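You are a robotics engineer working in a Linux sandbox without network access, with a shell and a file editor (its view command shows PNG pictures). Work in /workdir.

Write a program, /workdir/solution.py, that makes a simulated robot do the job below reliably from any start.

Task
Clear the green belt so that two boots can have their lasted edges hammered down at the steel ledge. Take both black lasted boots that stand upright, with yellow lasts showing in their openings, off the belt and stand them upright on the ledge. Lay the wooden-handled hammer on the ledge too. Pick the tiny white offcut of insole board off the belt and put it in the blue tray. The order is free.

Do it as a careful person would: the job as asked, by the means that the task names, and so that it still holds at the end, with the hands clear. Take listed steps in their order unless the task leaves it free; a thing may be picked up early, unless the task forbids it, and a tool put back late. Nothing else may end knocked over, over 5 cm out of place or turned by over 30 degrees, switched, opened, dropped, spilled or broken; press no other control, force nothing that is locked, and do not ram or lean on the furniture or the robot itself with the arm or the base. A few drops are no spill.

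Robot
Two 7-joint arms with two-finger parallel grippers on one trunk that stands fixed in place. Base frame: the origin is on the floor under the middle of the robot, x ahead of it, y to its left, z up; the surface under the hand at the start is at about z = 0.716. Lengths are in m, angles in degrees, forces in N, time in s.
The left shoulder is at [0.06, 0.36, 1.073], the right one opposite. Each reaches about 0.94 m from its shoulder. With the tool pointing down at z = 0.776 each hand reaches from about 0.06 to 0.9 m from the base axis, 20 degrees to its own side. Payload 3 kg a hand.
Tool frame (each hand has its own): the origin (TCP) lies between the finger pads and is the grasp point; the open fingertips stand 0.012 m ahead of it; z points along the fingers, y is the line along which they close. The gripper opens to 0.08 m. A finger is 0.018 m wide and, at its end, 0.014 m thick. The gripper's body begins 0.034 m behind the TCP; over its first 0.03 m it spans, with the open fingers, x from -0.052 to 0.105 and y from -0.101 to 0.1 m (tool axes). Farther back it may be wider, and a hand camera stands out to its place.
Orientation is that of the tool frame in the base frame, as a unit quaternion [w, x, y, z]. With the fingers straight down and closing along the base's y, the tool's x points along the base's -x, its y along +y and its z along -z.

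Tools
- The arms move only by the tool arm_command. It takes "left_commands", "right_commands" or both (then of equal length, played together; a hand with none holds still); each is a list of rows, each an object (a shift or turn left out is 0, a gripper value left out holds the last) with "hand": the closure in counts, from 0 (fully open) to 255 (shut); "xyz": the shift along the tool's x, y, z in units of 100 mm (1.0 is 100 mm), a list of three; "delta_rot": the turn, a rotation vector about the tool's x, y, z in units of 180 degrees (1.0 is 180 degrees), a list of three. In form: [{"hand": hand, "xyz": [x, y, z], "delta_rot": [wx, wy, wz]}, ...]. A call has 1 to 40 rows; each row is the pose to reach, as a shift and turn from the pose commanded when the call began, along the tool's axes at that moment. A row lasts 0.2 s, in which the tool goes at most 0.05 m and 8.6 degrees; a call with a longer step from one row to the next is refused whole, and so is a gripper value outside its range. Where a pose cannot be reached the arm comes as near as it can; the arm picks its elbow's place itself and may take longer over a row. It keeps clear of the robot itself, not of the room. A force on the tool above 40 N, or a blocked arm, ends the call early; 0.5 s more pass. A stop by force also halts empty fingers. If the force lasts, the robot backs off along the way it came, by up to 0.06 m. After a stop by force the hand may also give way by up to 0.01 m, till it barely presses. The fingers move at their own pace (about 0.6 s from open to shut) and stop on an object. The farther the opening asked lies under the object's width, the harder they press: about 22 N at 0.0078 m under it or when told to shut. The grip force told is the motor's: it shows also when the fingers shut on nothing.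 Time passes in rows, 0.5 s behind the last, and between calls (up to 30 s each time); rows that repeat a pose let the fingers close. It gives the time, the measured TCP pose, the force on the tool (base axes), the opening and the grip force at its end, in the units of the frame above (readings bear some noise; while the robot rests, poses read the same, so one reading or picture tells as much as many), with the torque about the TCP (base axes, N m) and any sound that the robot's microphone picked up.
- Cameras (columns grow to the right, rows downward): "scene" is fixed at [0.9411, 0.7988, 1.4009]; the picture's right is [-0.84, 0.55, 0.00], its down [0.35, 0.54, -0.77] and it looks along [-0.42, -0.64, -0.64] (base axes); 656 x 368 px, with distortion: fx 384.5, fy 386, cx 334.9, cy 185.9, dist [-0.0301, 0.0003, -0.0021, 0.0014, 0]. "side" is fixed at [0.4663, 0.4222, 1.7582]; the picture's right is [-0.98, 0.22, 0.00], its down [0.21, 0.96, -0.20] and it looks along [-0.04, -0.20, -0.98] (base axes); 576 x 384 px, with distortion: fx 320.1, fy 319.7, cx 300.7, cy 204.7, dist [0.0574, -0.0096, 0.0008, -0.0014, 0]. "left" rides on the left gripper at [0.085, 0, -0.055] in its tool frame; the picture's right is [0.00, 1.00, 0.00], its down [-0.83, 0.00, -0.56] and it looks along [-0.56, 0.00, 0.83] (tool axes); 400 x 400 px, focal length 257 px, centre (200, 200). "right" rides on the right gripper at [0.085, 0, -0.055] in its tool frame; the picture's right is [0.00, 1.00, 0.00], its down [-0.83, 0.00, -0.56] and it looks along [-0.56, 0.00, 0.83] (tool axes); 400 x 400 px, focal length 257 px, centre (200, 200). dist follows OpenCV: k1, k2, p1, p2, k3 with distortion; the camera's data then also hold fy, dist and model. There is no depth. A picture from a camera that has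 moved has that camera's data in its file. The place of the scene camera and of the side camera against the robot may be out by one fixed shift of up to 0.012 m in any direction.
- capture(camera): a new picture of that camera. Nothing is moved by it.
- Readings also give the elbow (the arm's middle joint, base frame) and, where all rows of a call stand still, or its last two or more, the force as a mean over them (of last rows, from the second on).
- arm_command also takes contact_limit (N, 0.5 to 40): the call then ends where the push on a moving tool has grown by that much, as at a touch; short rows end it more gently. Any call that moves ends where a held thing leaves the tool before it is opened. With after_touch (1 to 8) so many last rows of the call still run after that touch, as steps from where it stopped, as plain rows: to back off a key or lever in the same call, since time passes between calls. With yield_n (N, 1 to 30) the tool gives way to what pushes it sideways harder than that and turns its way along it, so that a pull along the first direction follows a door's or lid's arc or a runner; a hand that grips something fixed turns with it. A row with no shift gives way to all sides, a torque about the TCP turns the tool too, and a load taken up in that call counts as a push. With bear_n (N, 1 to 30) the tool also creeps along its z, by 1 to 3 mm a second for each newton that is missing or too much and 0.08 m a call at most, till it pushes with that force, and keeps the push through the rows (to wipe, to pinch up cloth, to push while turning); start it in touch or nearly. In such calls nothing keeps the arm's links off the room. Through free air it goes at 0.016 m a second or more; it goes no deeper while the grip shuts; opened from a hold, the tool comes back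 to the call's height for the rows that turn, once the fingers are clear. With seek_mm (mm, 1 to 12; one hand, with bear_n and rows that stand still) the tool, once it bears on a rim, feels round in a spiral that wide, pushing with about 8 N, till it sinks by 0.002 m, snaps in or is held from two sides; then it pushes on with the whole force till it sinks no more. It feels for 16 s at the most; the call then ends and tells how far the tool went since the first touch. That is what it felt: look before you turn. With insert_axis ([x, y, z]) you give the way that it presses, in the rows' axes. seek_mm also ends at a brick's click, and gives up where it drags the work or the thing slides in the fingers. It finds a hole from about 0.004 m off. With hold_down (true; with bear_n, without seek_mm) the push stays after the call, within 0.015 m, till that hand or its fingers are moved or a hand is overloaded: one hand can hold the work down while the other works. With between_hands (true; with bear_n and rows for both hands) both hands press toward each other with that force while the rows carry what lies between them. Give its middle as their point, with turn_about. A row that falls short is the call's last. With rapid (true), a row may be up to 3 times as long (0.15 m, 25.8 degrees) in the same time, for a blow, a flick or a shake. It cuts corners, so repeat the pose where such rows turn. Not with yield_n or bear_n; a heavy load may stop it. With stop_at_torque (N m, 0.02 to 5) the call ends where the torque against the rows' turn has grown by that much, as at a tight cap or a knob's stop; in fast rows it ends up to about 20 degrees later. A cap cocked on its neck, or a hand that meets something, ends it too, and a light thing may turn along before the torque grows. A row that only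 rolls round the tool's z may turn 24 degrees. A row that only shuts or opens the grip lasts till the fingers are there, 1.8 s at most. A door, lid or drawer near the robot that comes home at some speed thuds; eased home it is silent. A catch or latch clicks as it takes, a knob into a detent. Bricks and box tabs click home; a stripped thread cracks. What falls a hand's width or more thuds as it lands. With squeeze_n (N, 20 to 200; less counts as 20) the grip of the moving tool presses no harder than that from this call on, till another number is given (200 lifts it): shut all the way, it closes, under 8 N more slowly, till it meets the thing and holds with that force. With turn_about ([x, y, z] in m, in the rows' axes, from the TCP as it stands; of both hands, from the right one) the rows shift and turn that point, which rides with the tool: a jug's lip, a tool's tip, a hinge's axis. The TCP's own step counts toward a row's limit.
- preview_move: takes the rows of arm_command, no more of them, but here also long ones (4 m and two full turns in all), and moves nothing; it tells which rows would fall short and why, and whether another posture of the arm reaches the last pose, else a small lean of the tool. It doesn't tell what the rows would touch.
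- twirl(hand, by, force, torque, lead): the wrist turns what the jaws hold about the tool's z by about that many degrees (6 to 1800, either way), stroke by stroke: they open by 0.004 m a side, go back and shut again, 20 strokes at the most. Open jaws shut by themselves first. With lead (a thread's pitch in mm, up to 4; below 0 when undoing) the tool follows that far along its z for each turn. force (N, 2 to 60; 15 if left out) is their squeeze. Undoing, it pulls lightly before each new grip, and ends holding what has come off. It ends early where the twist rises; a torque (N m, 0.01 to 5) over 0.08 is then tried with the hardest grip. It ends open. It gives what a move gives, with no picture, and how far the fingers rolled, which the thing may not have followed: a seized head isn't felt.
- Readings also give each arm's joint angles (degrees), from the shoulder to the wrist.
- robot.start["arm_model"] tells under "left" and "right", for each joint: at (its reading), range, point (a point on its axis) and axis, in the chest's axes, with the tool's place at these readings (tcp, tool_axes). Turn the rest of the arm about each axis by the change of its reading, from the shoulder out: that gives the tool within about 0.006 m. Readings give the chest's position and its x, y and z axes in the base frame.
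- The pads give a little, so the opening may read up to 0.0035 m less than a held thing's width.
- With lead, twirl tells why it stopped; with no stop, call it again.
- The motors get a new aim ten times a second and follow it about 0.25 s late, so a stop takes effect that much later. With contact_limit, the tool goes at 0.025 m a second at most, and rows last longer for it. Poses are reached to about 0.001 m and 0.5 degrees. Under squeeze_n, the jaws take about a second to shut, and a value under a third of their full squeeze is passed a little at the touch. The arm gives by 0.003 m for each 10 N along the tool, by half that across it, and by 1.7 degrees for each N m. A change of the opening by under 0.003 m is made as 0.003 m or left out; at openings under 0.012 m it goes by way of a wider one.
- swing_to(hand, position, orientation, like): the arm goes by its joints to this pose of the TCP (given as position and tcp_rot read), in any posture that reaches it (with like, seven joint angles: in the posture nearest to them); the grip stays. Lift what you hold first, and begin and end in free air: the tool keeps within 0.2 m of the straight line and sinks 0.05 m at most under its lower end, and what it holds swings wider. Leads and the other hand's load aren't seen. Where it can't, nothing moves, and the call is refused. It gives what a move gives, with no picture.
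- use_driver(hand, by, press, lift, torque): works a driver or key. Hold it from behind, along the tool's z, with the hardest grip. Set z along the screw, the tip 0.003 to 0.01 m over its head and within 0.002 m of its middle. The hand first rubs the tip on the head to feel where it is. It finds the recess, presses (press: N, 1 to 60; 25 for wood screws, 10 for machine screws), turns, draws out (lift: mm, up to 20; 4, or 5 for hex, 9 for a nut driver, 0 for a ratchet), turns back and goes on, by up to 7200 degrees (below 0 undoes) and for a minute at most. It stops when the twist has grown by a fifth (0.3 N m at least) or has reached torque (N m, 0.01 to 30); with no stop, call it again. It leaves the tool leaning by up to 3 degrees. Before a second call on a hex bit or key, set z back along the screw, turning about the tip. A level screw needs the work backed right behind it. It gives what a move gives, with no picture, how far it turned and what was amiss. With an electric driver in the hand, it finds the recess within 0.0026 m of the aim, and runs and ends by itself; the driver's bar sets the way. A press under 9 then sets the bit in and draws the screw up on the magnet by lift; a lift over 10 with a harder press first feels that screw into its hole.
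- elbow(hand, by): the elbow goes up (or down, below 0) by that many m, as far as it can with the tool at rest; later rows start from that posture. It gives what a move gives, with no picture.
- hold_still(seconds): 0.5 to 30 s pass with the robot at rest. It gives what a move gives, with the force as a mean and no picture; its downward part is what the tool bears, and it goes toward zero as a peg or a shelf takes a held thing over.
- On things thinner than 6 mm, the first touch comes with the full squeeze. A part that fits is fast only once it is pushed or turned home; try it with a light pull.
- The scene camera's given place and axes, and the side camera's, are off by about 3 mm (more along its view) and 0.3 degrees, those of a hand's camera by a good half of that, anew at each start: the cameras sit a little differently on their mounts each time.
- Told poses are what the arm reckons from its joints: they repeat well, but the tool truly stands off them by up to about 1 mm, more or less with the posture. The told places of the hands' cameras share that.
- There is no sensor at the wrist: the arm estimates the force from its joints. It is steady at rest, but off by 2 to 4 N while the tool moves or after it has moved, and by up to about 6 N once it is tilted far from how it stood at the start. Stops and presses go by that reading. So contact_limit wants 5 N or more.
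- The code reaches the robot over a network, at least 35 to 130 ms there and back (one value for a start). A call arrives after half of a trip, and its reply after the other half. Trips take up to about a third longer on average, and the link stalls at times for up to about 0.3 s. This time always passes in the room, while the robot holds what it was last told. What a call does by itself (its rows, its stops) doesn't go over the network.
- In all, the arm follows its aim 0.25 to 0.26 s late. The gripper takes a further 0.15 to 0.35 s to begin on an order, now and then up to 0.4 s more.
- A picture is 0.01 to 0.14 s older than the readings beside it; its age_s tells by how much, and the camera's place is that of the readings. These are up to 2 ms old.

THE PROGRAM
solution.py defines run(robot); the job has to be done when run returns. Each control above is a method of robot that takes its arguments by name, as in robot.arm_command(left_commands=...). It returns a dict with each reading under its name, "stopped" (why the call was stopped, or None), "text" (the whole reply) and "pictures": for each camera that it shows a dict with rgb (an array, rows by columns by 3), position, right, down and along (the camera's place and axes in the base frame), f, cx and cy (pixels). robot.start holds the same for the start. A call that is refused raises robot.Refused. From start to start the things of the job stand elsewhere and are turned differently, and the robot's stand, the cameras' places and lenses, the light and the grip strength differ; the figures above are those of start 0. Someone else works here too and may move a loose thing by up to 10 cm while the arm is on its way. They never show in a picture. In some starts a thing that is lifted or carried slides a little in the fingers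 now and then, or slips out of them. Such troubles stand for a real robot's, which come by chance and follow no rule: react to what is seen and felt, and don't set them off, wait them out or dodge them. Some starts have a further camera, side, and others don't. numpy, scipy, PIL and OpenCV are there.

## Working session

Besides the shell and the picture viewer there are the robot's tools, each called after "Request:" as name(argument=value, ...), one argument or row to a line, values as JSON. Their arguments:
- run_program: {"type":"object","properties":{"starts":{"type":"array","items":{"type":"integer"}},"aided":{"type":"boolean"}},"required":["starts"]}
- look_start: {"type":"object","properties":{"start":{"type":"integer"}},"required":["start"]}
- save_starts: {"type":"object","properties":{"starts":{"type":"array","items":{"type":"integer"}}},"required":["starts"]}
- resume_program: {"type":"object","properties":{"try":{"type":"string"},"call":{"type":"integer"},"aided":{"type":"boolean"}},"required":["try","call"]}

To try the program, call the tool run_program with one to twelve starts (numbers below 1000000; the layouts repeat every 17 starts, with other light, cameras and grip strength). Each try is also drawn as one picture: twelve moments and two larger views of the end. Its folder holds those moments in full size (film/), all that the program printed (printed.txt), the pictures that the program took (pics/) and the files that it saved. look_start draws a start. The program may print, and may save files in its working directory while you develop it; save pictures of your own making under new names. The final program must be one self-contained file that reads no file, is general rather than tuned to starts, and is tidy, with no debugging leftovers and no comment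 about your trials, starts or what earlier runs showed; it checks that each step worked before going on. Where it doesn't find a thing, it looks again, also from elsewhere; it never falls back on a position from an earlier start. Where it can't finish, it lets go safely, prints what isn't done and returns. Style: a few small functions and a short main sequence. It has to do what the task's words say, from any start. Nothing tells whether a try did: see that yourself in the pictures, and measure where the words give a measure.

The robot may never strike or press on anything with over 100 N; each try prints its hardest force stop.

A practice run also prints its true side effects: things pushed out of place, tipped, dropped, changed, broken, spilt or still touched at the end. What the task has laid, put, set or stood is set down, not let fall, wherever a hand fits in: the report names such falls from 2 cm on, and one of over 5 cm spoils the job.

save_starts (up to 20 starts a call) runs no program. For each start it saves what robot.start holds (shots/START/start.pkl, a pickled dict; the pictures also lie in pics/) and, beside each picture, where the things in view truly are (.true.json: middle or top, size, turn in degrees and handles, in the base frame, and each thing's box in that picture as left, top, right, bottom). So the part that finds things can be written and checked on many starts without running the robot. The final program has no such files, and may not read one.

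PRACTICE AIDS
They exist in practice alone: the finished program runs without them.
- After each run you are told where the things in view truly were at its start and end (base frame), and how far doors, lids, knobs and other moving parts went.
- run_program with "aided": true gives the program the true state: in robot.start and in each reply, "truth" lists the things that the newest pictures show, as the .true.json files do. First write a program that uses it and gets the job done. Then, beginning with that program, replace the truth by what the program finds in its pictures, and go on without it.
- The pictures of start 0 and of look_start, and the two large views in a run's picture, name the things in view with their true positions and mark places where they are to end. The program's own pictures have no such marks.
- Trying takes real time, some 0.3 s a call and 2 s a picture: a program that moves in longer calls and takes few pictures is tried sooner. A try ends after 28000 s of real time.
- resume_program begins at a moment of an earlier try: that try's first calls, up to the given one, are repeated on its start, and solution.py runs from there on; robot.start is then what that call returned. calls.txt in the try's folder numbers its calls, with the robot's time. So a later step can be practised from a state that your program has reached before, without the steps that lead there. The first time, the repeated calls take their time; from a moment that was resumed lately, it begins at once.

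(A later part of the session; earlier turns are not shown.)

View /workdir/v/o.png

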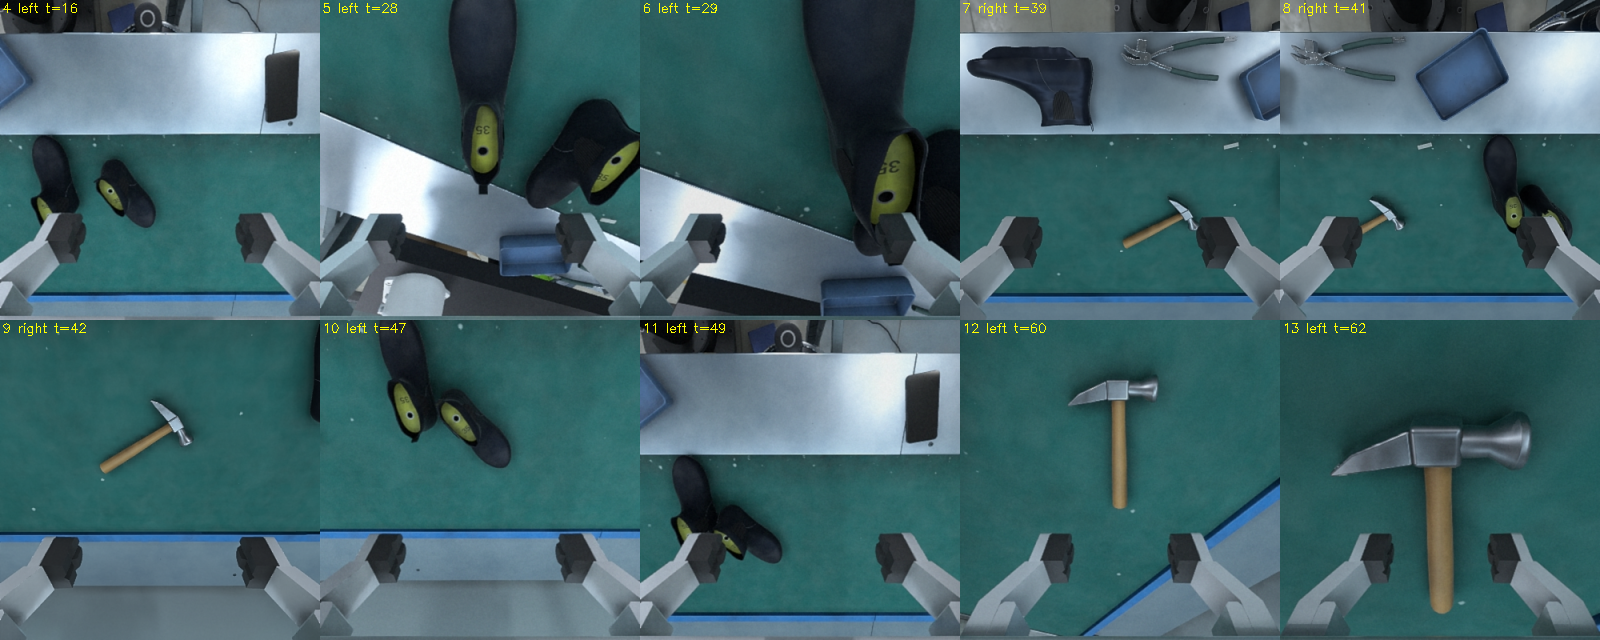

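```bash
cd /workdir && cat src/a_shapes.py src/b_seeing.py src/c_finding.py
```

```text
"""Clear the belt: stand both boots and lay the hammer on the ledge, put the offcut in the tray.

Things are found by fitting their silhouettes to the pictures of the hand cameras.
The pose of a thing is (x, y, z, yaw), with z at its underside; the pose of a tool is
(x, y, z, yaw, pitch). Lengths are in m and angles in degrees, in the base frame.
"""
from collections import Counter
from dataclasses import dataclass, replace
from itertools import groupby, product

import cv2
import numpy as np
from scipy import ndimage
from scipy.spatial.transform import Rotation

BELT_Z, LEDGE_Z, LEDGE_WIDTH = 0.716, 0.720, 0.22
BELT_COLOUR = np.array([43.0, 93.0, 92.0])
CELL = 0.004
XS, YS = np.arange(0.16, 1.12, CELL), np.arange(-0.64, 1.0, CELL)
CAMERA_AT = np.array([0.085, 0.0, -0.055])


# ---------------------------------------------------------------- shapes

def loft(*rings):
    """Convex pieces between level ovals, each given as (back, front, half width, height) in mm."""
    a = np.linspace(0, 2 * np.pi, 16, endpoint=False)
    ovals = [np.c_[(back + front + (front - back) * np.cos(a)) / 2, half * np.sin(a), np.full(16, z)]
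             for back, front, half, z in rings]
    return [np.vstack(pair) / 1000 for pair in zip(ovals, ovals[1:])]


def box(xs, ys, zs):
    """One convex piece, from its bounds in mm."""
    return [np.array(list(product(xs, ys, zs))) / 1000]


def hull(*parts):
    """One convex piece round several."""
    return [np.vstack([piece for part in parts for piece in part])]


BOOT = {"leather": loft((-112, -12, 32, 2), (-114, 20, 32, 15), (-108, 10, 29, 51), (-99, -10, 25, 93),
                        (-108, -1, 19, 112))
        + loft((-56, 113, 36, 0), (-20, 113, 41, 17), (-45, 95, 36, 33), (-60, 10, 28, 55))
        + box((-111, -104), (-5, 5), (105, 124))}
LAST = {"yellow": loft((-88, -22, 11, 99), (-88, -22, 11, 100))}
HAMMERS = [{"wood": hull(box([-111], (-11, 11), (4, 17)), box([75], (-9, 9), (9, 21))),
            "steel": hull(box((77, 98), [-12 * side, 13 * side], (6, 25)), box((68, 73), [67 * side], (8, 22)))
            + hull(box((81, 94), [-12 * side], (9, 21)), box((76, 99), [-49 * side], (5, 25)))} for side in (1, -1)]
OFFCUT = {"board": box((-18, 18), (-5, 5), (0, 3))}
TRAY = {"blue": box((-80, 80), (-55, 55), (0, 6))
        + [piece for s in (1, -1) for piece in box((-83, 83), (55 * s, 60 * s), (4, 35))
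           + box((80 * s, 85 * s), (-58, 58), (4, 35))]}


def wrap(angle):
    return (angle + 180) % 360 - 180


def put(points, poses):
    """Points (n, 3) of a thing in the base frame, for one pose or for many."""
    poses = np.asarray(poses, float)[..., None, :]
    c, s = np.cos(np.radians(poses[..., 3])), np.sin(np.radians(poses[..., 3]))
    x, y, z = np.asarray(points, float).T
    return np.stack(np.broadcast_arrays(c * x - s * y, s * x + c * y, z), -1) + poses[..., :3]


def local(points, pose):
    """Points of the base frame in the frame of a thing."""
    return put(np.atleast_2d(points) - pose[:3], [0, 0, 0, -pose[3]]).reshape(np.shape(points))


def cells(points, xs=XS, ys=YS):
    """The index of points in a map."""
    return tuple(np.clip(np.rint((points[..., k] - grid[0]) / (grid[1] - grid[0])).astype(int), 0, len(grid) - 1)
                 for k, grid in enumerate((xs, ys)))


def tool_points(points, poses):
    """Points (n, 3) of the tool frame in the base frame; yaw and pitch 0 is fingers down."""
    poses = np.asarray(poses, float)[..., None, :]
    c, s = np.cos(np.radians(poses[..., 4])), np.sin(np.radians(poses[..., 4]))
    cy, sy = np.cos(np.radians(poses[..., 3])), np.sin(np.radians(poses[..., 3]))
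    x, y, z = np.asarray(points, float).T
    ahead = -c * x - s * z
    return np.stack([cy * ahead - sy * y, sy * ahead + cy * y, s * x - c * z], -1) + poses[..., :3]


def fill(image, corners, value):
    """Fill the convex hull of corners, given as (column, row)."""
    cv2.fillConvexPoly(image, cv2.convexHull(np.round(corners * 16).astype(np.int32)), value, shift=4)


# ---------------------------------------------------------------- seeing

def balanced(rgb):
    """The picture, smoothed and scaled so that the belt has its usual colour."""
    image = cv2.GaussianBlur(rgb.astype(np.float32), (0, 0), 0.7)
    r, g, b = image.transpose(2, 0, 1)
    belt = image[(g > 1.55 * r) & (g > 0.88 * b) & (g > 35)]
    return image * (BELT_COLOUR / np.median(belt, axis=0)).astype(np.float32) if len(belt) > 3000 else image


def colour_masks(image):
    r, g, b = image.transpose(2, 0, 1)
    green = cv2.GaussianBlur(g - (r + b) / 2, (0, 0), 0.7) > 0.13 * g + 1.5
    warm = (g > 1.15 * b + 3) & (r > 0.68 * g)
    yellow, wood = warm & (g > 1.02 * r), (r > 1.05 * g + 2) & (r > 1.25 * b + 4)
    blue = (b > 1.2 * g + 4) & (b > 1.55 * r + 10) & (b > 60)
    belt = green & ~warm
    dark = (np.maximum(g, b) < 75) & ~belt & ~blue & ~wood
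    return {"belt": belt, "yellow": yellow, "brown": wood, "blue": blue, "leather": dark | yellow,
            "wood": wood | warm, "steel": ~belt & ~wood}


class View:
    """A picture of a hand camera, with masks for the colours that matter."""

    def __init__(self, picture, tool_pose, opening):
        self.position = np.array(picture["position"])
        self.axes = np.array([picture["right"], picture["down"], picture["along"]])
        self.focal, self.centre = picture["f"], np.array([picture["cx"], picture["cy"]]) - 0.5
        self.image = balanced(picture["rgb"])
        self.masks = colour_masks(self.image)
        fingers = np.zeros(self.image.shape[:2], np.uint8)
        inner = 500 * opening - 2
        for s in (1, -1):
            pad = box((-12, 12), (s * inner, s * (inner + 20)), (-12, 15))
            stem = box((-14, 14), (s * (inner + 3), s * (inner + 36)), (-45, -5))
            fill(fingers, self.pixels(tool_points(pad[0], tool_pose)), 1)
            fill(fingers, self.pixels(tool_points(np.vstack([pad[0][1::2] - [0, 0, 0.012], stem[0]]), tool_pose)), 1)
        self.open = fingers == 0

    def pixels(self, points):
        local = (points - self.position) @ self.axes.T
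        return self.centre + self.focal * local[..., :2] / np.maximum(local[..., 2:], 0.005)

    def ground(self, pixels, z):
        """Where the rays through these pixels come down to height z."""
        rays = np.c_[(pixels - self.centre) / self.focal, np.ones(len(pixels))] @ self.axes
        return self.position + rays * ((z - self.position[2]) / np.minimum(rays[:, 2], -0.01))[:, None]

    def from_above(self, image, z, xs=XS, ys=YS):
        """An image of this view as a map of the plane at height z; 0 where it is not seen."""
        uv = self.pixels(np.stack(np.meshgrid(xs, ys, z, indexing="ij"), -1)[:, :, 0]).astype(np.float32)
        return cv2.remap(image.astype(np.float32), uv[..., 0], uv[..., 1], cv2.INTER_LINEAR)

    def blobs(self, colour, z, least):
        """The patches of a colour, each as points at height z."""
        labels, count = ndimage.label(ndimage.binary_closing(self.masks[colour] & self.open, iterations=2))
        patches = (np.argwhere(labels == n + 1)[:, ::-1] for n in range(count))
        return [self.ground(patch, z) for patch in patches if len(patch) >= least]

    def plain_steel(self):
        """The pixels that are smooth and grey."""
        grey = np.log(cv2.GaussianBlur(self.image.mean(axis=2), (0, 0), 0.8) + 8)
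        coloured = np.any([self.masks[colour] for colour in ("leather", "belt", "blue", "wood")], axis=0)
        return (np.hypot(*np.gradient(grey)) < 0.05) & ~coloured & self.open

    def beside(self, things):
        """The pixels that lie well off these things."""
        cover = np.zeros(self.open.shape, np.uint8)
        for thing in things:
            for piece in thing.pieces:
                fill(cover, self.pixels(put(piece, thing.pose)), 1)
        return ~ndimage.binary_dilation(cover, iterations=8) & self.open

    def overlap(self, pieces, pose, colour):
        """How many pixels the pieces cover in the open view, and how many of these have the colour."""
        corners = [self.pixels(put(piece, pose)) for piece in pieces]
        every = np.vstack(corners)
        low, high = (np.clip(edge, 0, self.open.shape[::-1]).astype(int) for edge in (every.min(0), every.max(0) + 2))
        if (high <= low).any():
            return 0, 0
        cover = np.zeros((high - low)[::-1], np.uint8)
        for piece in corners:
            fill(cover, piece - low, 1)
        window = np.s_[low[1]:high[1], low[0]:high[0]]
        cover = (cover > 0) & self.open[window]
        return np.count_nonzero(cover), np.count_nonzero(cover & self.masks[colour][window])


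def match(shape, pose, views):
    """Pixels of the right colour less pixels of a wrong one under the shape, and the share that is right."""
    covered, right = np.sum([view.overlap(pieces, pose, colour)
                             for colour, pieces in shape.items() for view in views], axis=0)
    return 2 * right - covered, right / max(covered, 200)


def fit(shape, pose, views):
    """The best matching pose near the given one."""
    pose = np.array(pose, float)
    best = match(shape, pose, views)
    for step in (0.008, 0.004, 0.002, 0.001):
        for _ in range(12):
            shifts = [np.r_[put([move], [0, 0, 0, pose[3]])[0], turn] for s in (step, -step)
                      for move, turn in (((s, 0, 0), 0), ((0, s, 0), 0), ((0, 0, 0), 570 * s),
                                         ((0, s / 2, 0), 450 * s), ((0, s / 2, 0), -450 * s))]
            score, shift = max(((match(shape, pose + shift, views), shift) for shift in shifts), key=lambda m: m[0])
            if score[0] <= best[0]:
                break
            best, pose = score, pose + shift
    return pose, best


def long_axis(points):
    """Middle, direction, length and width of a patch of points."""
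    middle = points.mean(axis=0)
    spread, axes = np.linalg.eigh(np.cov(points[:, :2].T))
    width, length = np.sqrt(12 * np.abs(spread))
    return middle, np.degrees(np.arctan2(axes[1, 1], axes[0, 1])), length, width


# ---------------------------------------------------------------- finding

LEAST_MATCH = {"boot": 0.82, "hammer": 0.65, "tray": 0.55}
OFFCUT_RIM = np.array([(x, y, 0) for x in range(-24, 25, 6) for y in (-11, 11)]
                      + [(x, y, 0) for x in (-24, 24) for y in (-5, 0, 5)]) / 1000


@dataclass(eq=False)
class Thing:
    name: str
    shape: dict
    pose: np.ndarray

    @property
    def pieces(self):
        return [piece for pieces in self.shape.values() for piece in pieces]

    @property
    def footprint(self):
        """Points that cover the underside, in the thing's own frame."""
        mask = np.zeros((51, 51), np.uint8)
        for piece in self.pieces:
            fill(mask, piece[:, :2] / 0.006 + 25, 1)
        return np.c_[columns - 25, rows - 25, 0 * rows] * 0.006


def fitted(name, shapes, seed_groups, views):
    """The things that match from these groups of seed poses, the best first and each only once."""
    found = []
    for seeds in seed_groups:
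        ranked = sorted(product(shapes, seeds), key=lambda guess: -match(*guess, views)[0])
        for shape, seed in ranked[:2]:
            pose, (score, _) = fit(shape, seed, views)
            if max(match(shape, pose, [view])[1] for view in views) > LEAST_MATCH[name]:
                found.append((score, Thing(name, shape, pose)))
    things = []
    for _, thing in sorted(found, key=lambda pair: -pair[0]):
        if all(np.linalg.norm(thing.pose[:2] - other.pose[:2]) > 0.06 for other in things):
            things.append(thing)
    return things


def seeds_round(point, along, yaws, edge):
    """Poses of a thing that has this point at that place along its axis."""
    z = LEDGE_Z if point[0] < edge else BELT_Z
    return [np.r_[put([[-along, 0, 0]], [*point[:2], z, yaw])[0], yaw] for yaw in yaws]


def find_boots(views, edge):
    """Upright boots, sought round each yellow last."""
    lasts = [patch.mean(axis=0) for view in views for patch in view.blobs("yellow", BELT_Z + 0.1, 100)]
    boots = fitted("boot", [BOOT], [seeds_round(last, -0.055, range(0, 360, 20), edge) for last in lasts], views)
    return [boot for boot in boots if max(match(LAST, boot.pose, [view])[1] for view in views) > 0.45]


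def find_hammers(views, edge):
    handles = [long_axis(patch) for view in views for patch in view.blobs("brown", BELT_Z + 0.015, 150)]
    return fitted("hammer", HAMMERS, [seeds_round(middle, -0.018, (yaw, yaw + 180), edge)
                                      for middle, yaw, _, _ in handles], views)


def find_trays(views, edge):
    middles = [patch.mean(axis=0) for view in views for patch in view.blobs("blue", LEDGE_Z + 0.015, 600)]
    return fitted("tray", [TRAY], [seeds_round(middle, 0, range(0, 180, 15), edge) for middle in middles
                                   if edge - LEDGE_WIDTH < middle[0] < edge + 0.2], views)


def light_patches(view):
    """Small patches that stand out from a plain ground, each as pose, length and width."""
    xs, ys = np.arange(XS[0], XS[-1], 0.001), np.arange(YS[0], YS[-1], 0.001)
    red = view.from_above(np.clip(view.image[..., 0], 1, 255), BELT_Z + 0.002, xs, ys)
    seen = view.from_above(view.open, BELT_Z + 0.002, xs, ys) > 0.99
    ground = cv2.medianBlur(red.astype(np.uint8), 41).astype(np.float32)
    labels, _ = ndimage.label(seen & (red > 1.3 * ground + 6))
    for label, window in enumerate(ndimage.find_objects(labels), 1):
        patch, light = labels[window] == label, (red - ground)[window]
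        if 200 < patch.sum() < 1200:
            core = np.argwhere(patch & (light > 0.5 * np.percentile(light[patch], 80)))
            middle, yaw, length, width = long_axis((core + [w.start for w in window]) * 0.001 + [xs[0], ys[0]])
            pose = np.r_[middle, BELT_Z, yaw]
            rim = cells(put(OFFCUT_RIM, pose), xs, ys)
            around = red[rim][seen[rim]]
            if len(around) > 12 and np.median(red[window][patch]) > 1.2 * np.percentile(around, 85):
                yield pose, length, width


def find_offcuts(views):
    """Light patches of the offcut's size, the truest first."""
    sized = [(np.hypot((length - 0.036) / 0.005, (width - 0.0102) / 0.0028), pose)
             for view in views for pose, length, width in light_patches(view)]
    return [Thing("offcut", OFFCUT, pose) for error, pose in sorted(sized, key=lambda pair: pair[0]) if error < 1]


def find_edge(views):
    """The x at which the steel ledge gives way to the belt."""
    xs, steps = np.arange(0.25, 0.8, 0.001), []
    for view in views:
        belt = view.from_above(view.masks["belt"] & view.open, LEDGE_Z, xs)
        steel = view.from_above(view.masks["steel"] & ~view.masks["leather"] & view.open, LEDGE_Z, xs)
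        step = (ndimage.uniform_filter1d(belt, 30, axis=0, origin=-15)
                + ndimage.uniform_filter1d(steel, 30, axis=0, origin=14))
        steps += list(xs[step.argmax(axis=0)][step.max(axis=0) > 1.8])
    return np.median(steps) - 0.002 if len(steps) > 50 else None


def still_there(thing, view, correct=True):
    """Whether the view shows the thing about where it was; its pose is then corrected."""
    if thing.name == "offcut":
        poses = [other.pose for other in find_offcuts([view])]
    else:
        pose, (_, share) = fit(thing.shape, thing.pose, [view])
        poses = [pose] * int(share > LEAST_MATCH[thing.name] - 0.1)
    for pose in poses:
        change = np.r_[pose[:2] - thing.pose[:2], 0, wrap(2 * (pose[3] - thing.pose[3])) / 2]
        if np.linalg.norm(change[:2]) < 0.02 and abs(change[3]) < 12:
            thing.pose = thing.pose + change * correct
            return True
    return False


class Scene:
    """What a set of views shows: the things of the job, the bare steel and the height of all else."""

    def __init__(self, views, edge):
        self.edge = edge
        self.boots = find_boots(views, edge)[:2]
        self.hammer, self.tray, self.offcut = (next(iter(found), None) for found in (
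            find_hammers(views, edge), find_trays(views, edge), find_offcuts(views)))
        self.things = [thing for thing in (*self.boots, self.hammer, self.tray, self.offcut) if thing]
        self.ledge = np.outer((XS > edge - LEDGE_WIDTH) & (XS < edge), np.ones(len(YS), bool))
        plain = np.max([view.from_above(view.plain_steel(), LEDGE_Z) for view in views], axis=0) > 0.9
        labels, _ = ndimage.label(plain & self.ledge)
        self.bare = (labels > 0) & (np.bincount(labels.ravel())[labels] > 600)
        shown = np.max([view.from_above(view.beside(self.things), LEDGE_Z) for view in views], axis=0) > 0.9
        clutter = shown & ~self.bare & ndimage.binary_erosion(self.ledge, iterations=2)
        # A thing that is not known is taken to be as high as it is wide.
        width = ndimage.maximum_filter(2 * CELL * ndimage.distance_transform_edt(clutter), 15)
        self.clutter = np.where(clutter, LEDGE_Z + np.minimum(width, 0.11), 0)

    def heights(self, without):
        """The top of all but one thing, widened a little, over the ground."""
        others = np.max([self.clutter] + [height_map(thing) for thing in self.things if thing is not without], axis=0)
        ground = np.where(ndimage.binary_dilation(self.ledge), LEDGE_Z, BELT_Z)
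        return np.maximum(ndimage.maximum_filter(others, 5), ground)

    def on_ledge(self, thing):
        xs = put(thing.footprint, thing.pose)[:, 0]
        return self.edge - LEDGE_WIDTH - 0.008 < xs.min() and xs.max() < self.edge + 0.008

    def in_tray(self, thing):
        return self.tray is not None and bool(np.all(np.abs(local(thing.pose[:3], self.tray.pose)[:2]) < (0.08, 0.055)))

    def misplaced(self):
        """The things that are yet to be moved, the tallest first."""
        return ([thing for thing in (*self.boots, self.hammer) if thing and not self.on_ledge(thing)]
                + [thing for thing in (self.offcut,) if thing and not self.in_tray(thing)])

    def missing(self):
        return ["boot"] * (2 - len(self.boots)) + [
            name for name in ("hammer", "tray", "offcut") if getattr(self, name) is None]


def height_map(thing):
    layers = np.zeros((len(thing.pieces), len(XS), len(YS)), np.float32)
    for layer, piece in zip(layers, thing.pieces):
        points = put(piece, thing.pose)
        fill(layer, (points[:, 1::-1] - [YS[0], XS[0]]) / CELL, points[:, 2].max())
    return layers.max(axis=0)
```

```bash
cd /workdir && cat src/d_arm.py src/e_planning.py
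```

```text
# ---------------------------------------------------------------- the arms

TRAVEL_Z = 0.96
PARKED = {"left": (0.5, 0.58, 1.1, 0, 0), "right": (0.5, -0.42, 1.1, 0, 0)}


def orientation(pose):
    return (Rotation.from_euler("z", pose[3], degrees=True) * Rotation.from_matrix(np.diag([-1.0, 1, -1]))
            * Rotation.from_euler("y", pose[4], degrees=True))


def at_height(pose, z):
    return np.r_[pose[:2], z, pose[3:]]


def raised(pose, by):
    return pose + np.array([0, 0, by, 0, 0])


class Arm:
    def __init__(self, robot, side):
        self.robot, self.side = robot, side
        self.sign = 1 if side == "left" else -1
        self.shoulder = np.array([0.06, 0.36 * self.sign, 1.073])
        self.other_hand = PARKED["right" if side == "left" else "left"][1]
        self.read(robot.start)

    def read(self, reply):
        self.stopped, self.opening = reply.get("stopped") or "", reply[self.side + "_width"]
        self.turn = Rotation.from_quat(np.roll(reply[self.side + "_tcp_rot"], -1))
        x, y, _ = self.turn.as_matrix().T
        angles = np.degrees([np.arctan2(-y[0], y[1]), np.arcsin(x[2])])
        self.pose = self.unwound(np.r_[reply[self.side + "_position"], angles])

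    def bearing(self, poses):
        return np.degrees(np.arctan2(poses[..., 1] - self.shoulder[1], poses[..., 0] - self.shoulder[0]))

    def roll(self, poses):
        """How far the wrist is turned from the middle of its range."""
        return poses[..., 3] - self.bearing(poses) + 45 * self.sign

    def unwound(self, poses):
        """The same poses, with the yaw counted the way the wrist has to turn."""
        poses = np.array(poses, float)
        poses[..., 3] += wrap(self.roll(poses)) - self.roll(poses)
        return poses

    def strain(self, poses):
        """0 for poses in easy reach, rising to 1 at the limits of the arm, and infinite beyond."""
        flange, ahead = np.moveaxis(tool_points([[0, 0, -0.207], [0, 0, 0.793]], poses) - self.shoulder, -2, 0)
        along = np.sum(flange * (ahead - flange), axis=-1)
        wrist = np.hypot(along, np.sqrt(np.sum(flange ** 2, axis=-1) - along ** 2) - 0.088)
        outward, apart = self.sign * poses[..., 1], self.sign * (poses[..., 1] - self.other_hand)
        worst = np.max([(wrist - 0.67) / 0.042, (0.275 - wrist) / 0.035, (np.abs(self.roll(poses)) - 120) / 28,
                        (outward - 0.66) / 0.07, (0.38 - apart) / 0.15, 0 * wrist], axis=0)
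        return np.where(worst < 1, worst ** 2, np.inf)

    def command(self, rows, **options):
        self.read(self.robot.arm_command(**{self.side + "_commands": rows}, **options))

    def is_at(self, pose):
        off = self.pose - pose
        return np.linalg.norm(off[:3]) < 0.005 and np.hypot(wrap(off[3]), off[4]) < 1.5

    def go(self, target, step=0.04, **options):
        """Move straight to the pose, at most a step a row. True if the tool got there."""
        way = target - self.pose
        count = int(np.ceil(max(np.linalg.norm(way[:3]) / step, np.hypot(*way[3:]) / 6, 1)))
        poses = self.pose + np.outer(np.arange(1, count + 1) / count, way)
        for part in np.array_split(poses, -(-count // 28)):
            back = self.turn.inv()
            self.command([{"xyz": list(10 * back.apply(pose[:3] - self.pose[:3])),
                           "delta_rot": list((back * orientation(pose)).as_rotvec() / np.pi)} for pose in part], **options)
            if self.stopped or not self.is_at(part[-1]):
                "as much as" in self.stopped or print("   .. short", self.side, self.pose.round(3), part[-1].round(3), self.stopped[:90])  # DEV
                return False
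        return True

    def swing(self, target):
        """Travel through free air, to a posture with the elbow upright and so clear of the room."""
        target = self.unwound(target)
        bearing = self.bearing(target)
        like = [-self.sign * bearing, 10, 0, 120, 0, 55, self.sign * (target[3] - bearing)]
        try:
            self.read(self.robot.swing_to(hand=self.side, position=list(target[:3]), like=like,
                                          orientation=list(np.roll(orientation(target).as_quat(), 1))))
        except self.robot.Refused as e:
            print("   .. swing refused", target.round(3), str(e)[:150])  # DEV
            return self.go(target)
        self.is_at(target) or print("   .. swing short", self.pose.round(3), target.round(3), self.stopped[:90])  # DEV
        return self.is_at(target)

    def feel_down(self, pose, step, beyond=0.0):
        """Go down to the pose, or so far beyond it, till something bears. Tells how far above the pose that was."""
        for _ in range(4):
            before = self.pose[2]
            if self.go(raised(pose, -beyond), step, contact_limit=5) or self.dropped():
                break
            if min(before - self.pose[2], self.pose[2] - pose[2]) < 0.0015:
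                break
        return self.pose[2] - pose[2]

    def grip(self, opening, **options):
        if abs(opening - self.opening) > 0.003:
            self.command([{"hand": int(round(255 * (1 - opening / 0.08)))}], **options)

    def dropped(self):
        return "left the tool" in self.stopped

    def rise(self):
        if self.pose[2] < TRAVEL_Z - 0.06:
            self.go(raised(self.pose, 0.05), 0.012)
            self.go(at_height(self.pose, TRAVEL_Z))

    def park(self):
        self.rise()
        if not self.is_at(PARKED[self.side]):
            self.swing(PARKED[self.side])

    def look(self):
        return View(self.robot.capture(camera=self.side)["pictures"][self.side], self.pose, self.opening)

    def look_from(self, x, y, z, pitch):
        """A view with the camera at this place and the fingers out of its way."""
        self.swing(np.r_[[x, y, z] - tool_points([CAMERA_AT], [0, 0, 0, 0, pitch])[0], 0, pitch])
        self.grip(0.08)
        return self.look()


# ---------------------------------------------------------------- planning

@dataclass(frozen=True)
class Grip:
    """A way to hold a thing, in its own frame."""
    along: float
    tip_height: float
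    turn: float
    opening: float
    held_width: tuple
    cost: float
    pitch: float = 0

    def tool_pose(self, poses):
        poses = np.asarray(poses, float)
        pitch = np.radians(self.pitch)
        height = self.tip_height + 0.012 * np.cos(pitch) + 0.009 * abs(np.sin(pitch))
        yaw = poses[..., 3:] + self.turn
        return np.concatenate([put([[self.along, 0, height]], poses)[..., 0, :], yaw, 0 * yaw + self.pitch], -1)


GRIPS = {
    "boot": [Grip(-0.022, 0.080, 0, 0.08, (0.024, 0.056), 0)],
    "hammer": [Grip(0.052, height, 0, opening, (0.014, 0.028), cost)
               for height, opening, cost in ((0.0035, 0.05, 0), (0.0035, 0.036, 1), (0.007, 0.05, 1.5))],
    "offcut": [Grip(0, 0, turn, opening, (0.005, 0.016), cost + abs(turn) / 20)
               for opening, cost in ((0.032, 0), (0.022, 1)) for turn in (0, -15, 15)]
    + [Grip(0, 0, 90, 0.052, (0.03, 0.04), 2.5)],
}
PITCHES = (0, -10, 10, 18, 26, 34)
HEADROOM = {"boot": 0.038, "hammer": 0.03, "offcut": 0.014}
PALM = np.array(list(product(np.linspace(-0.045, 0.105, 9), np.linspace(-0.101, 0.101, 11), [-0.034]))
                + list(product((-0.06, 0.12), np.linspace(-0.11, 0.11, 12), [-0.064])))


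@dataclass
class Plan:
    arm: Arm
    thing: Thing
    grip: Grip
    place: np.ndarray
    via: np.ndarray = None

    @property
    def grasp(self):
        return self.arm.unwound(self.grip.tool_pose(self.thing.pose))

    @property
    def key(self):
        return self.thing.name, self.arm.side, self.grip, *np.round(self.thing.pose[:2] / 0.03)


def hand_points(opening):
    """The underside of the hand in the tool frame."""
    fingers = [(x, side * (opening / 2 + y), z) for x in (-0.009, 0.009) for side in (1, -1)
               for y, z in ((0, 0.012), (0.014, 0.012), (0.022, -0.012))]
    return np.vstack([fingers, PALM])


def gap(points, heights):
    """The least height of the points over the map."""
    return np.min(points[..., 2] - heights[cells(points)], axis=-1)


def pose_cost(arm, poses, opening, heights, ground):
    """How awkward it is to come down to these poses, for the arm and among the things."""
    strain = np.max([arm.strain(poses + [0, 0, up, 0, 0]) for up in (0, 0.06, 0.13, 0.2)], axis=0)
    room = gap(tool_points(hand_points(opening), poses), np.where(heights > ground + 0.001, heights, 0))
    return 2 * strain + (poses[..., 4] / 20) ** 2 + np.where(room > -0.002, 150 * np.maximum(0.01 - room, 0), np.inf)


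def ledge_spots(scene, thing):
    """Poses in which the thing lies on bare steel, and their costs."""
    room = CELL * ndimage.distance_transform_edt(scene.bare)
    middles = [(XS[i], YS[j]) for i, j in np.argwhere(room > 0.016) if i % 2 == 0 and j % 2 == 0]
    poses = np.array([(x, y, LEDGE_Z, yaw) for x, y in middles for yaw in range(0, 360, 10)]).reshape(-1, 4)
    for points in (thing.footprint[::25], thing.footprint):
        spare = room[cells(put(points, poses))].min(axis=-1)
        poses, spare = poses[spare > 0.006], spare[spare > 0.006]
    costs = (np.maximum(0.028 - spare, 0) / 0.0055) ** 2
    if thing.name == "boot":
        # The boots go to the far end of the bare stretch, to leave room for what follows.
        nearest = put(thing.footprint, poses)[..., 1].min(axis=-1)
        costs += 20 * (nearest.max(initial=-1) - nearest)
    best = np.argsort(costs)[:1500]
    return poses[best], costs[best]


def tray_places(tray, grip):
    """Tool poses that lay the offcut on the tray's floor, and their costs."""
    options = list(product((0, -0.025, 0.025), (0, -0.012, 0.012), range(0, 360, 20), PITCHES))
    places = [replace(grip, pitch=pitch).tool_pose(np.r_[put([[x, y, 0.0055]], tray.pose)[0], yaw])
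              for x, y, yaw, pitch in options]
    return np.array(places), np.array([30 * np.hypot(x, y) + abs(pitch - grip.pitch) / 20 for x, y, _, pitch in options])


def best_route(plan, heights):
    """The cost of the easiest way from the grasp to the place, and the pose it goes by, at the height it needs."""
    start, end = at_height(plan.grasp, plan.place[2]), plan.place
    vias = np.array([start + (end - start) * [part, part, 0, turn, turn] + [dx, dy, 0, 0, 0] for part, turn, dx, dy
                     in product((0, 0.5, 1), (0, 0.5, 1), (0, 0.07, 0.14), (0, -0.07, 0.07))])[:, None]
    steps = np.linspace(0, 1, 18)[:, None]
    poses = np.concatenate([start + (vias - start) * steps, vias + (end - vias) * steps], axis=1)
    cargo = local(put(plan.thing.footprint[::3], plan.thing.pose), plan.grasp)
    room = np.minimum(gap(put(cargo, poses[..., :4]), heights), gap(tool_points(PALM, poses), heights)).min(axis=1)
    lifts = np.maximum(HEADROOM[plan.thing.name] - room, 0.015)
    poses[..., 2] += lifts[:, None]
    length = np.linalg.norm(np.diff(poses[..., :4], axis=1) * [1, 1, 0, 0.002], axis=-1).sum(axis=1)
    costs = 50 * lifts + 2 * length + plan.arm.strain(poses).max(axis=1)
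    best = np.argmin(costs)
    return costs[best], poses[best, len(steps)]


def best_plan(scene, thing, arms, tried):
    """The cost of the easiest plan to move the thing, and that plan."""
    if thing.name == "offcut" and scene.tray is None:
        return np.inf, None
    heights, own = scene.heights(without=thing), height_map(thing)
    spots, spot_costs = (None, None) if thing.name == "offcut" else ledge_spots(scene, thing)
    options = []
    for arm, grip, flip, pitch in product(arms, GRIPS[thing.name], (0, 180), PITCHES):
        grip = replace(grip, turn=grip.turn + flip, pitch=pitch)
        trial = Plan(arm, thing, grip, None)
        cost = grip.cost + 3 * tried[trial.key] + pose_cost(arm, trial.grasp, grip.opening, heights, thing.pose[2])
        if np.isinf(cost) or gap(tool_points(PALM, trial.grasp), own) < 0:
            continue
        places, costs = tray_places(scene.tray, grip) if spots is None else (grip.tool_pose(spots), spot_costs)
        places = arm.unwound(places)
        costs = (cost + costs + np.abs(places[:, 3] - trial.grasp[3]) / 300
                 + pose_cost(arm, places, grip.opening, heights, LEDGE_Z + 0.006 * (spots is None)))
        options += [(costs[k], replace(trial, place=places[k])) for k in np.argsort(costs)[:6] if np.isfinite(costs[k])]
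    routed = [(np.inf, None)]
    for cost, plan in sorted(options, key=lambda option: option[0])[:24]:
        route_cost, plan.via = best_route(plan, heights)
        routed.append((cost + route_cost, plan))
    return min(routed, key=lambda option: option[0])


def next_plan(scene, arms, tried):
    """The easiest plan for the first kind of thing that can be moved now."""
    for _, things in groupby(scene.misplaced(), key=lambda thing: thing.name):
        cost, plan = min((best_plan(scene, thing, arms, tried) for thing in things), key=lambda option: option[0])
        if np.isfinite(cost):
            print("PLAN %.1f" % cost, plan.key[:3], plan.thing.pose.round(3), "grasp", plan.grasp.round(3), "via", plan.via.round(3), "place", plan.place.round(3))  # DEV
            return plan
    return None
```

```bash
cd /workdir && cat src/f_job.py dev_tail.py build.sh pr.sh tl.py mont.py; ls runs
```

```text
# ---------------------------------------------------------------- the job

ROUNDS = 20
# Places of the camera (x, y, z, pitch): the usual ones, then more for what these do not show.
LOOKOUTS = [
    {"right": [(0.36, -0.2, 1.22, 15), (0.36, 0.12, 1.22, 15), (0.58, -0.05, 1.17, 5)],
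     "left": [(0.56, 0.42, 1.2, 5), (0.36, 0.55, 1.22, 15)]},
    {"right": [(0.66, -0.3, 1.15, 10), (0.48, -0.1, 1.1, 20), (0.62, 0.02, 1.1, 0)],
     "left": [(0.48, 0.25, 1.1, 20), (0.7, 0.2, 1.12, 10), (0.62, 0.6, 1.15, 10)]},
]


def survey(arms):
    """Look over the ledge and the belt, from more places if something is not found."""
    views, scene = [], None
    for lookouts in LOOKOUTS:
        for arm, other in (arms, arms[::-1]):
            other.park()
            arm.rise()
            views += [arm.look_from(*lookout) for lookout in lookouts[arm.side]]
        edge = find_edge(views)
        scene = None if edge is None else Scene(views, edge)
        if scene: print("SCENE %.3f" % edge, *["%s %s" % (t.name, t.pose.round(3)) for t in scene.things])  # DEV
        if scene and not scene.missing():
            break
    for arm in arms:
        arm.park()
    return scene


def approach(plan):
    """Bring the open fingers round the thing, looking on the way. False if it has moved or is out of reach."""
    arm, thing = plan.arm, plan.thing
    arm.grip(plan.grip.opening)
    if not (arm.swing(at_height(plan.grasp, TRAVEL_Z)) and still_there(thing, arm.look())
            and arm.go(raised(plan.grasp, 0.055), 0.02) and still_there(thing, arm.look())
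            and arm.go(raised(plan.grasp, 0.053)) and arm.feel_down(raised(plan.grasp, 0.005), 0.003) < 0.003):
        return False
    if thing.name == "offcut":
        # The fingertips feel for the ground and then just leave it.
        above = arm.feel_down(plan.grasp, 0.001, beyond=0.005)
        print("   touch", (arm.pose - plan.grasp).round(4))  # DEV
        return arm.go(raised(arm.pose, 0.0007)) and above < 0.003
    return arm.feel_down(plan.grasp, 0.0015) < 0.004 and still_there(thing, arm.look(), correct=False)


def holds(plan):
    least, most = plan.grip.held_width
    return not plan.arm.dropped() and least < plan.arm.opening < most


def carry(plan, start, end):
    """Lift the thing and take it by the planned way to over the end pose."""
    z = plan.via[2]
    return all(plan.arm.go(pose, step) and holds(plan)
               for pose, step in ((at_height(start, z), 0.008), (plan.via, 0.016), (at_height(end, z), 0.016)))


def set_down(plan, pose):
    """Lower the thing till it is borne. False if that happens well above the pose, or it is lost."""
    early = plan.arm.feel_down(raised(pose, 0.015), 0.003) > 0.003
    if not early and holds(plan):
        plan.arm.feel_down(pose, 0.0015, beyond=0.008)
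        print("   set", (plan.arm.pose - pose).round(4))  # DEV
    return not early and holds(plan)


def move(plan, tray):
    """Carry out the plan as far as it goes; what cannot be set down in its place is taken back."""
    arm, small = plan.arm, plan.thing.name == "offcut"
    if not approach(plan):
        print("   approach failed")  # DEV
        return
    arm.grip(0, squeeze_n=20 if small else 200)
    start = arm.pose
    print("   grip", arm.opening, holds(plan))  # DEV
    placed = (holds(plan) and carry(plan, start, plan.place)
              and (not small or still_there(tray, arm.look())) and set_down(plan, plan.place))
    print("   placed", placed, "holds", holds(plan), arm.opening)  # DEV
    if not placed and holds(plan) and carry(plan, arm.pose, start):
        set_down(plan, start)
    arm.grip(plan.grip.opening)


def run(robot):
    arms = [Arm(robot, "right"), Arm(robot, "left")]
    tried = Counter()
    scene = survey(arms)
    for _ in range(ROUNDS):
        plan = scene and next_plan(scene, arms, tried)
        if not plan:
            break
        tried[plan.key] += 1
        move(plan, scene.tray)
        scene = survey(arms)
    undone = ["ledge not found"] if scene is None else (
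        [f"{name} not found" for name in scene.missing()] + [f"{thing.name} not in place" for thing in scene.misplaced()])
    print("Not done: " + ", ".join(undone) if undone else "Done.")

# ---- development logging (not part of the final program)
import pickle, sys
np.set_printoptions(suppress=True, linewidth=200)
_LOG = []; _Q = []; _T = {}
class _Spy:
    def __init__(s, robot): s.r = robot; s.start = robot.start; s.last = robot.start
    def note(s, r):
        for t in r.get("truth", []):
            if t["name"] in ("shoe hammer", "insole offcut", "scrap tray", "lasting pincers", "mobile phone"):
                k = t["name"]
                if k in _T and np.linalg.norm(np.subtract(_T[k], t["centre"])) > 0.003: print("      ~", k, t["centre"], t["yaw"], t["tilt"])
                _T[k] = t["centre"]
            if t["name"] == "lasted boot":
                k = _T.setdefault("boots", [])
                if all(np.linalg.norm(np.subtract(c, t["centre"])) > 0.003 for c in k): k.append(t["centre"]); print("      ~ boot", t["centre"], t["yaw"], t["tilt"])
    def arm_command(s, **k): return s.log(s.r.arm_command(**k), "left" if "left_commands" in k else "right")
    def swing_to(s, **k): return s.log(s.r.swing_to(**k), k["hand"])
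    def log(s, r, side):
        s.last = r
        if r.get("heard"): print("      heard", r["heard"])
        q = r[side + "_joint angles"]
        _Q.append((r["t"], side, q, r[side + "_elbow"], r[side + "_position"], r[side + "_tcp_rot"], r[side + "_force"], r["stopped"]))
        if "blocked" in (r["stopped"] or ""): print("      BLOCKED", side, q, r[side + "_elbow"])
        return r
    def capture(s, camera):
        r = s.r.capture(camera=camera); s.note(r)
        _LOG.append((camera + " t=%.0f" % s.last["t"], r["pictures"][camera], r.get("truth"), s.last[camera + "_width"]))
        return r
    def __getattr__(s, n): return getattr(s.r, n)
_run = run
def run(robot):
    import contextlib
    spy = _Spy(robot); spy.note(robot.start)
    try:
        with open('log.txt', 'w') as f, contextlib.redirect_stdout(f): _run(spy)
    finally: pickle.dump(_LOG, open("views.pkl", "wb")); pickle.dump(_Q, open("q.pkl", "wb")); print(open("log.txt").read().splitlines()[-1:], "t", spy.last["t"], "elbow y max", max(q[3][1] for q in _Q), "j4 max", max(q[2][3] for q in _Q))
#!/bin/bash
# ./build.sh dev | clean
cd /workdir
if [ "$1" = clean ]; then cat src/*.py | grep -v '# DEV$' > solution.py; else cat src/*.py > solution.py; [ -f dev_tail.py ] && cat dev_tail.py >> solution.py; fi
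python -m py_compile solution.py && wc -l solution.py
#!/bin/bash
for d in "$@"; do echo "=== $d"; sed 's/Grip(along=//; s/tip_height=//; s/held_width=([^)]*), //; s/opening=//; s/cost=//; s/  */ /g' $d/log.txt | cut -c1-230; done
import glob,pickle,numpy as np,cv2
from scipy.spatial.transform import Rotation as Rot
def load_src():
    import types,sys
    m=types.ModuleType('sol'); sys.modules['sol']=m
    exec(''.join(open(f).read() for f in sorted(glob.glob('/workdir/src/*.py'))),m.__dict__); return m
def tool_from_cam(p):
    y=np.array(p['right']); x=-0.827*p['down']-0.562*p['along']; z=np.cross(x,y)
    yaw=np.degrees(np.arctan2(-y[0],y[1])); pitch=np.degrees(np.arcsin(x[2]))
    return np.r_[p['position']-0.085*x+0.055*z,yaw,pitch]
def mk(S,v): return S.View(v[1],tool_from_cam(v[1]),v[3])
def paint(V):
    o=np.full(V.image.shape,128,np.uint8)
    for k,c in [('belt',(0,110,0)),('leather',(0,0,0)),('yellow',(0,255,255)),('brown',(0,100,255)),('blue',(255,60,0))]: o[V.masks[k]]=c
    o[~V.open]=o[~V.open]//2+np.array([127,0,127],np.uint8); return o
def sheet(ims,n,path='v/o.png',s=None):
    if s: ims=[cv2.resize(i,None,fx=s,fy=s,interpolation=cv2.INTER_AREA) for i in ims]
    ims=list(ims)
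    while len(ims)%n: ims.append(ims[0]*0)
    cv2.imwrite(path,np.vstack([np.hstack(ims[i:i+n]) for i in range(0,len(ims),n)]))
import pickle,sys,numpy as np,cv2
V=pickle.load(open(sys.argv[1],'rb'))
idx=[int(a) for a in sys.argv[3:]] or range(len(V))
s=int(sys.argv[2]); ims=[]
for i in idx:
    im=cv2.resize(V[i][1]['rgb'],(s,s),interpolation=cv2.INTER_AREA)[...,::-1].copy()
    cv2.putText(im,f'{i} {V[i][0]}',(2,12),0,0.42,(0,255,255)); ims.append(im)
n=max(1,1600//s)
while len(ims)%n and len(ims)>n: ims.append(ims[0]*0)
cv2.imwrite('v/o.png',np.vstack([np.hstack(ims[i:i+n]) for i in range(0,len(ims),n)]))
002_start0
003_start8
004_start8
005_start4
006_start1
006_start2
006_start4
006_start9
007_start17
007_start19
007_start20
007_start22
007_start23
007_start24
007_start27
007_start28
007_start29
007_start30
007_start31
007_start33
008_start27
009_start0
009_start5
010_start0
011_start0
012_start0
013_start0
014_start13
014_start4
014_start5
014_start9
```

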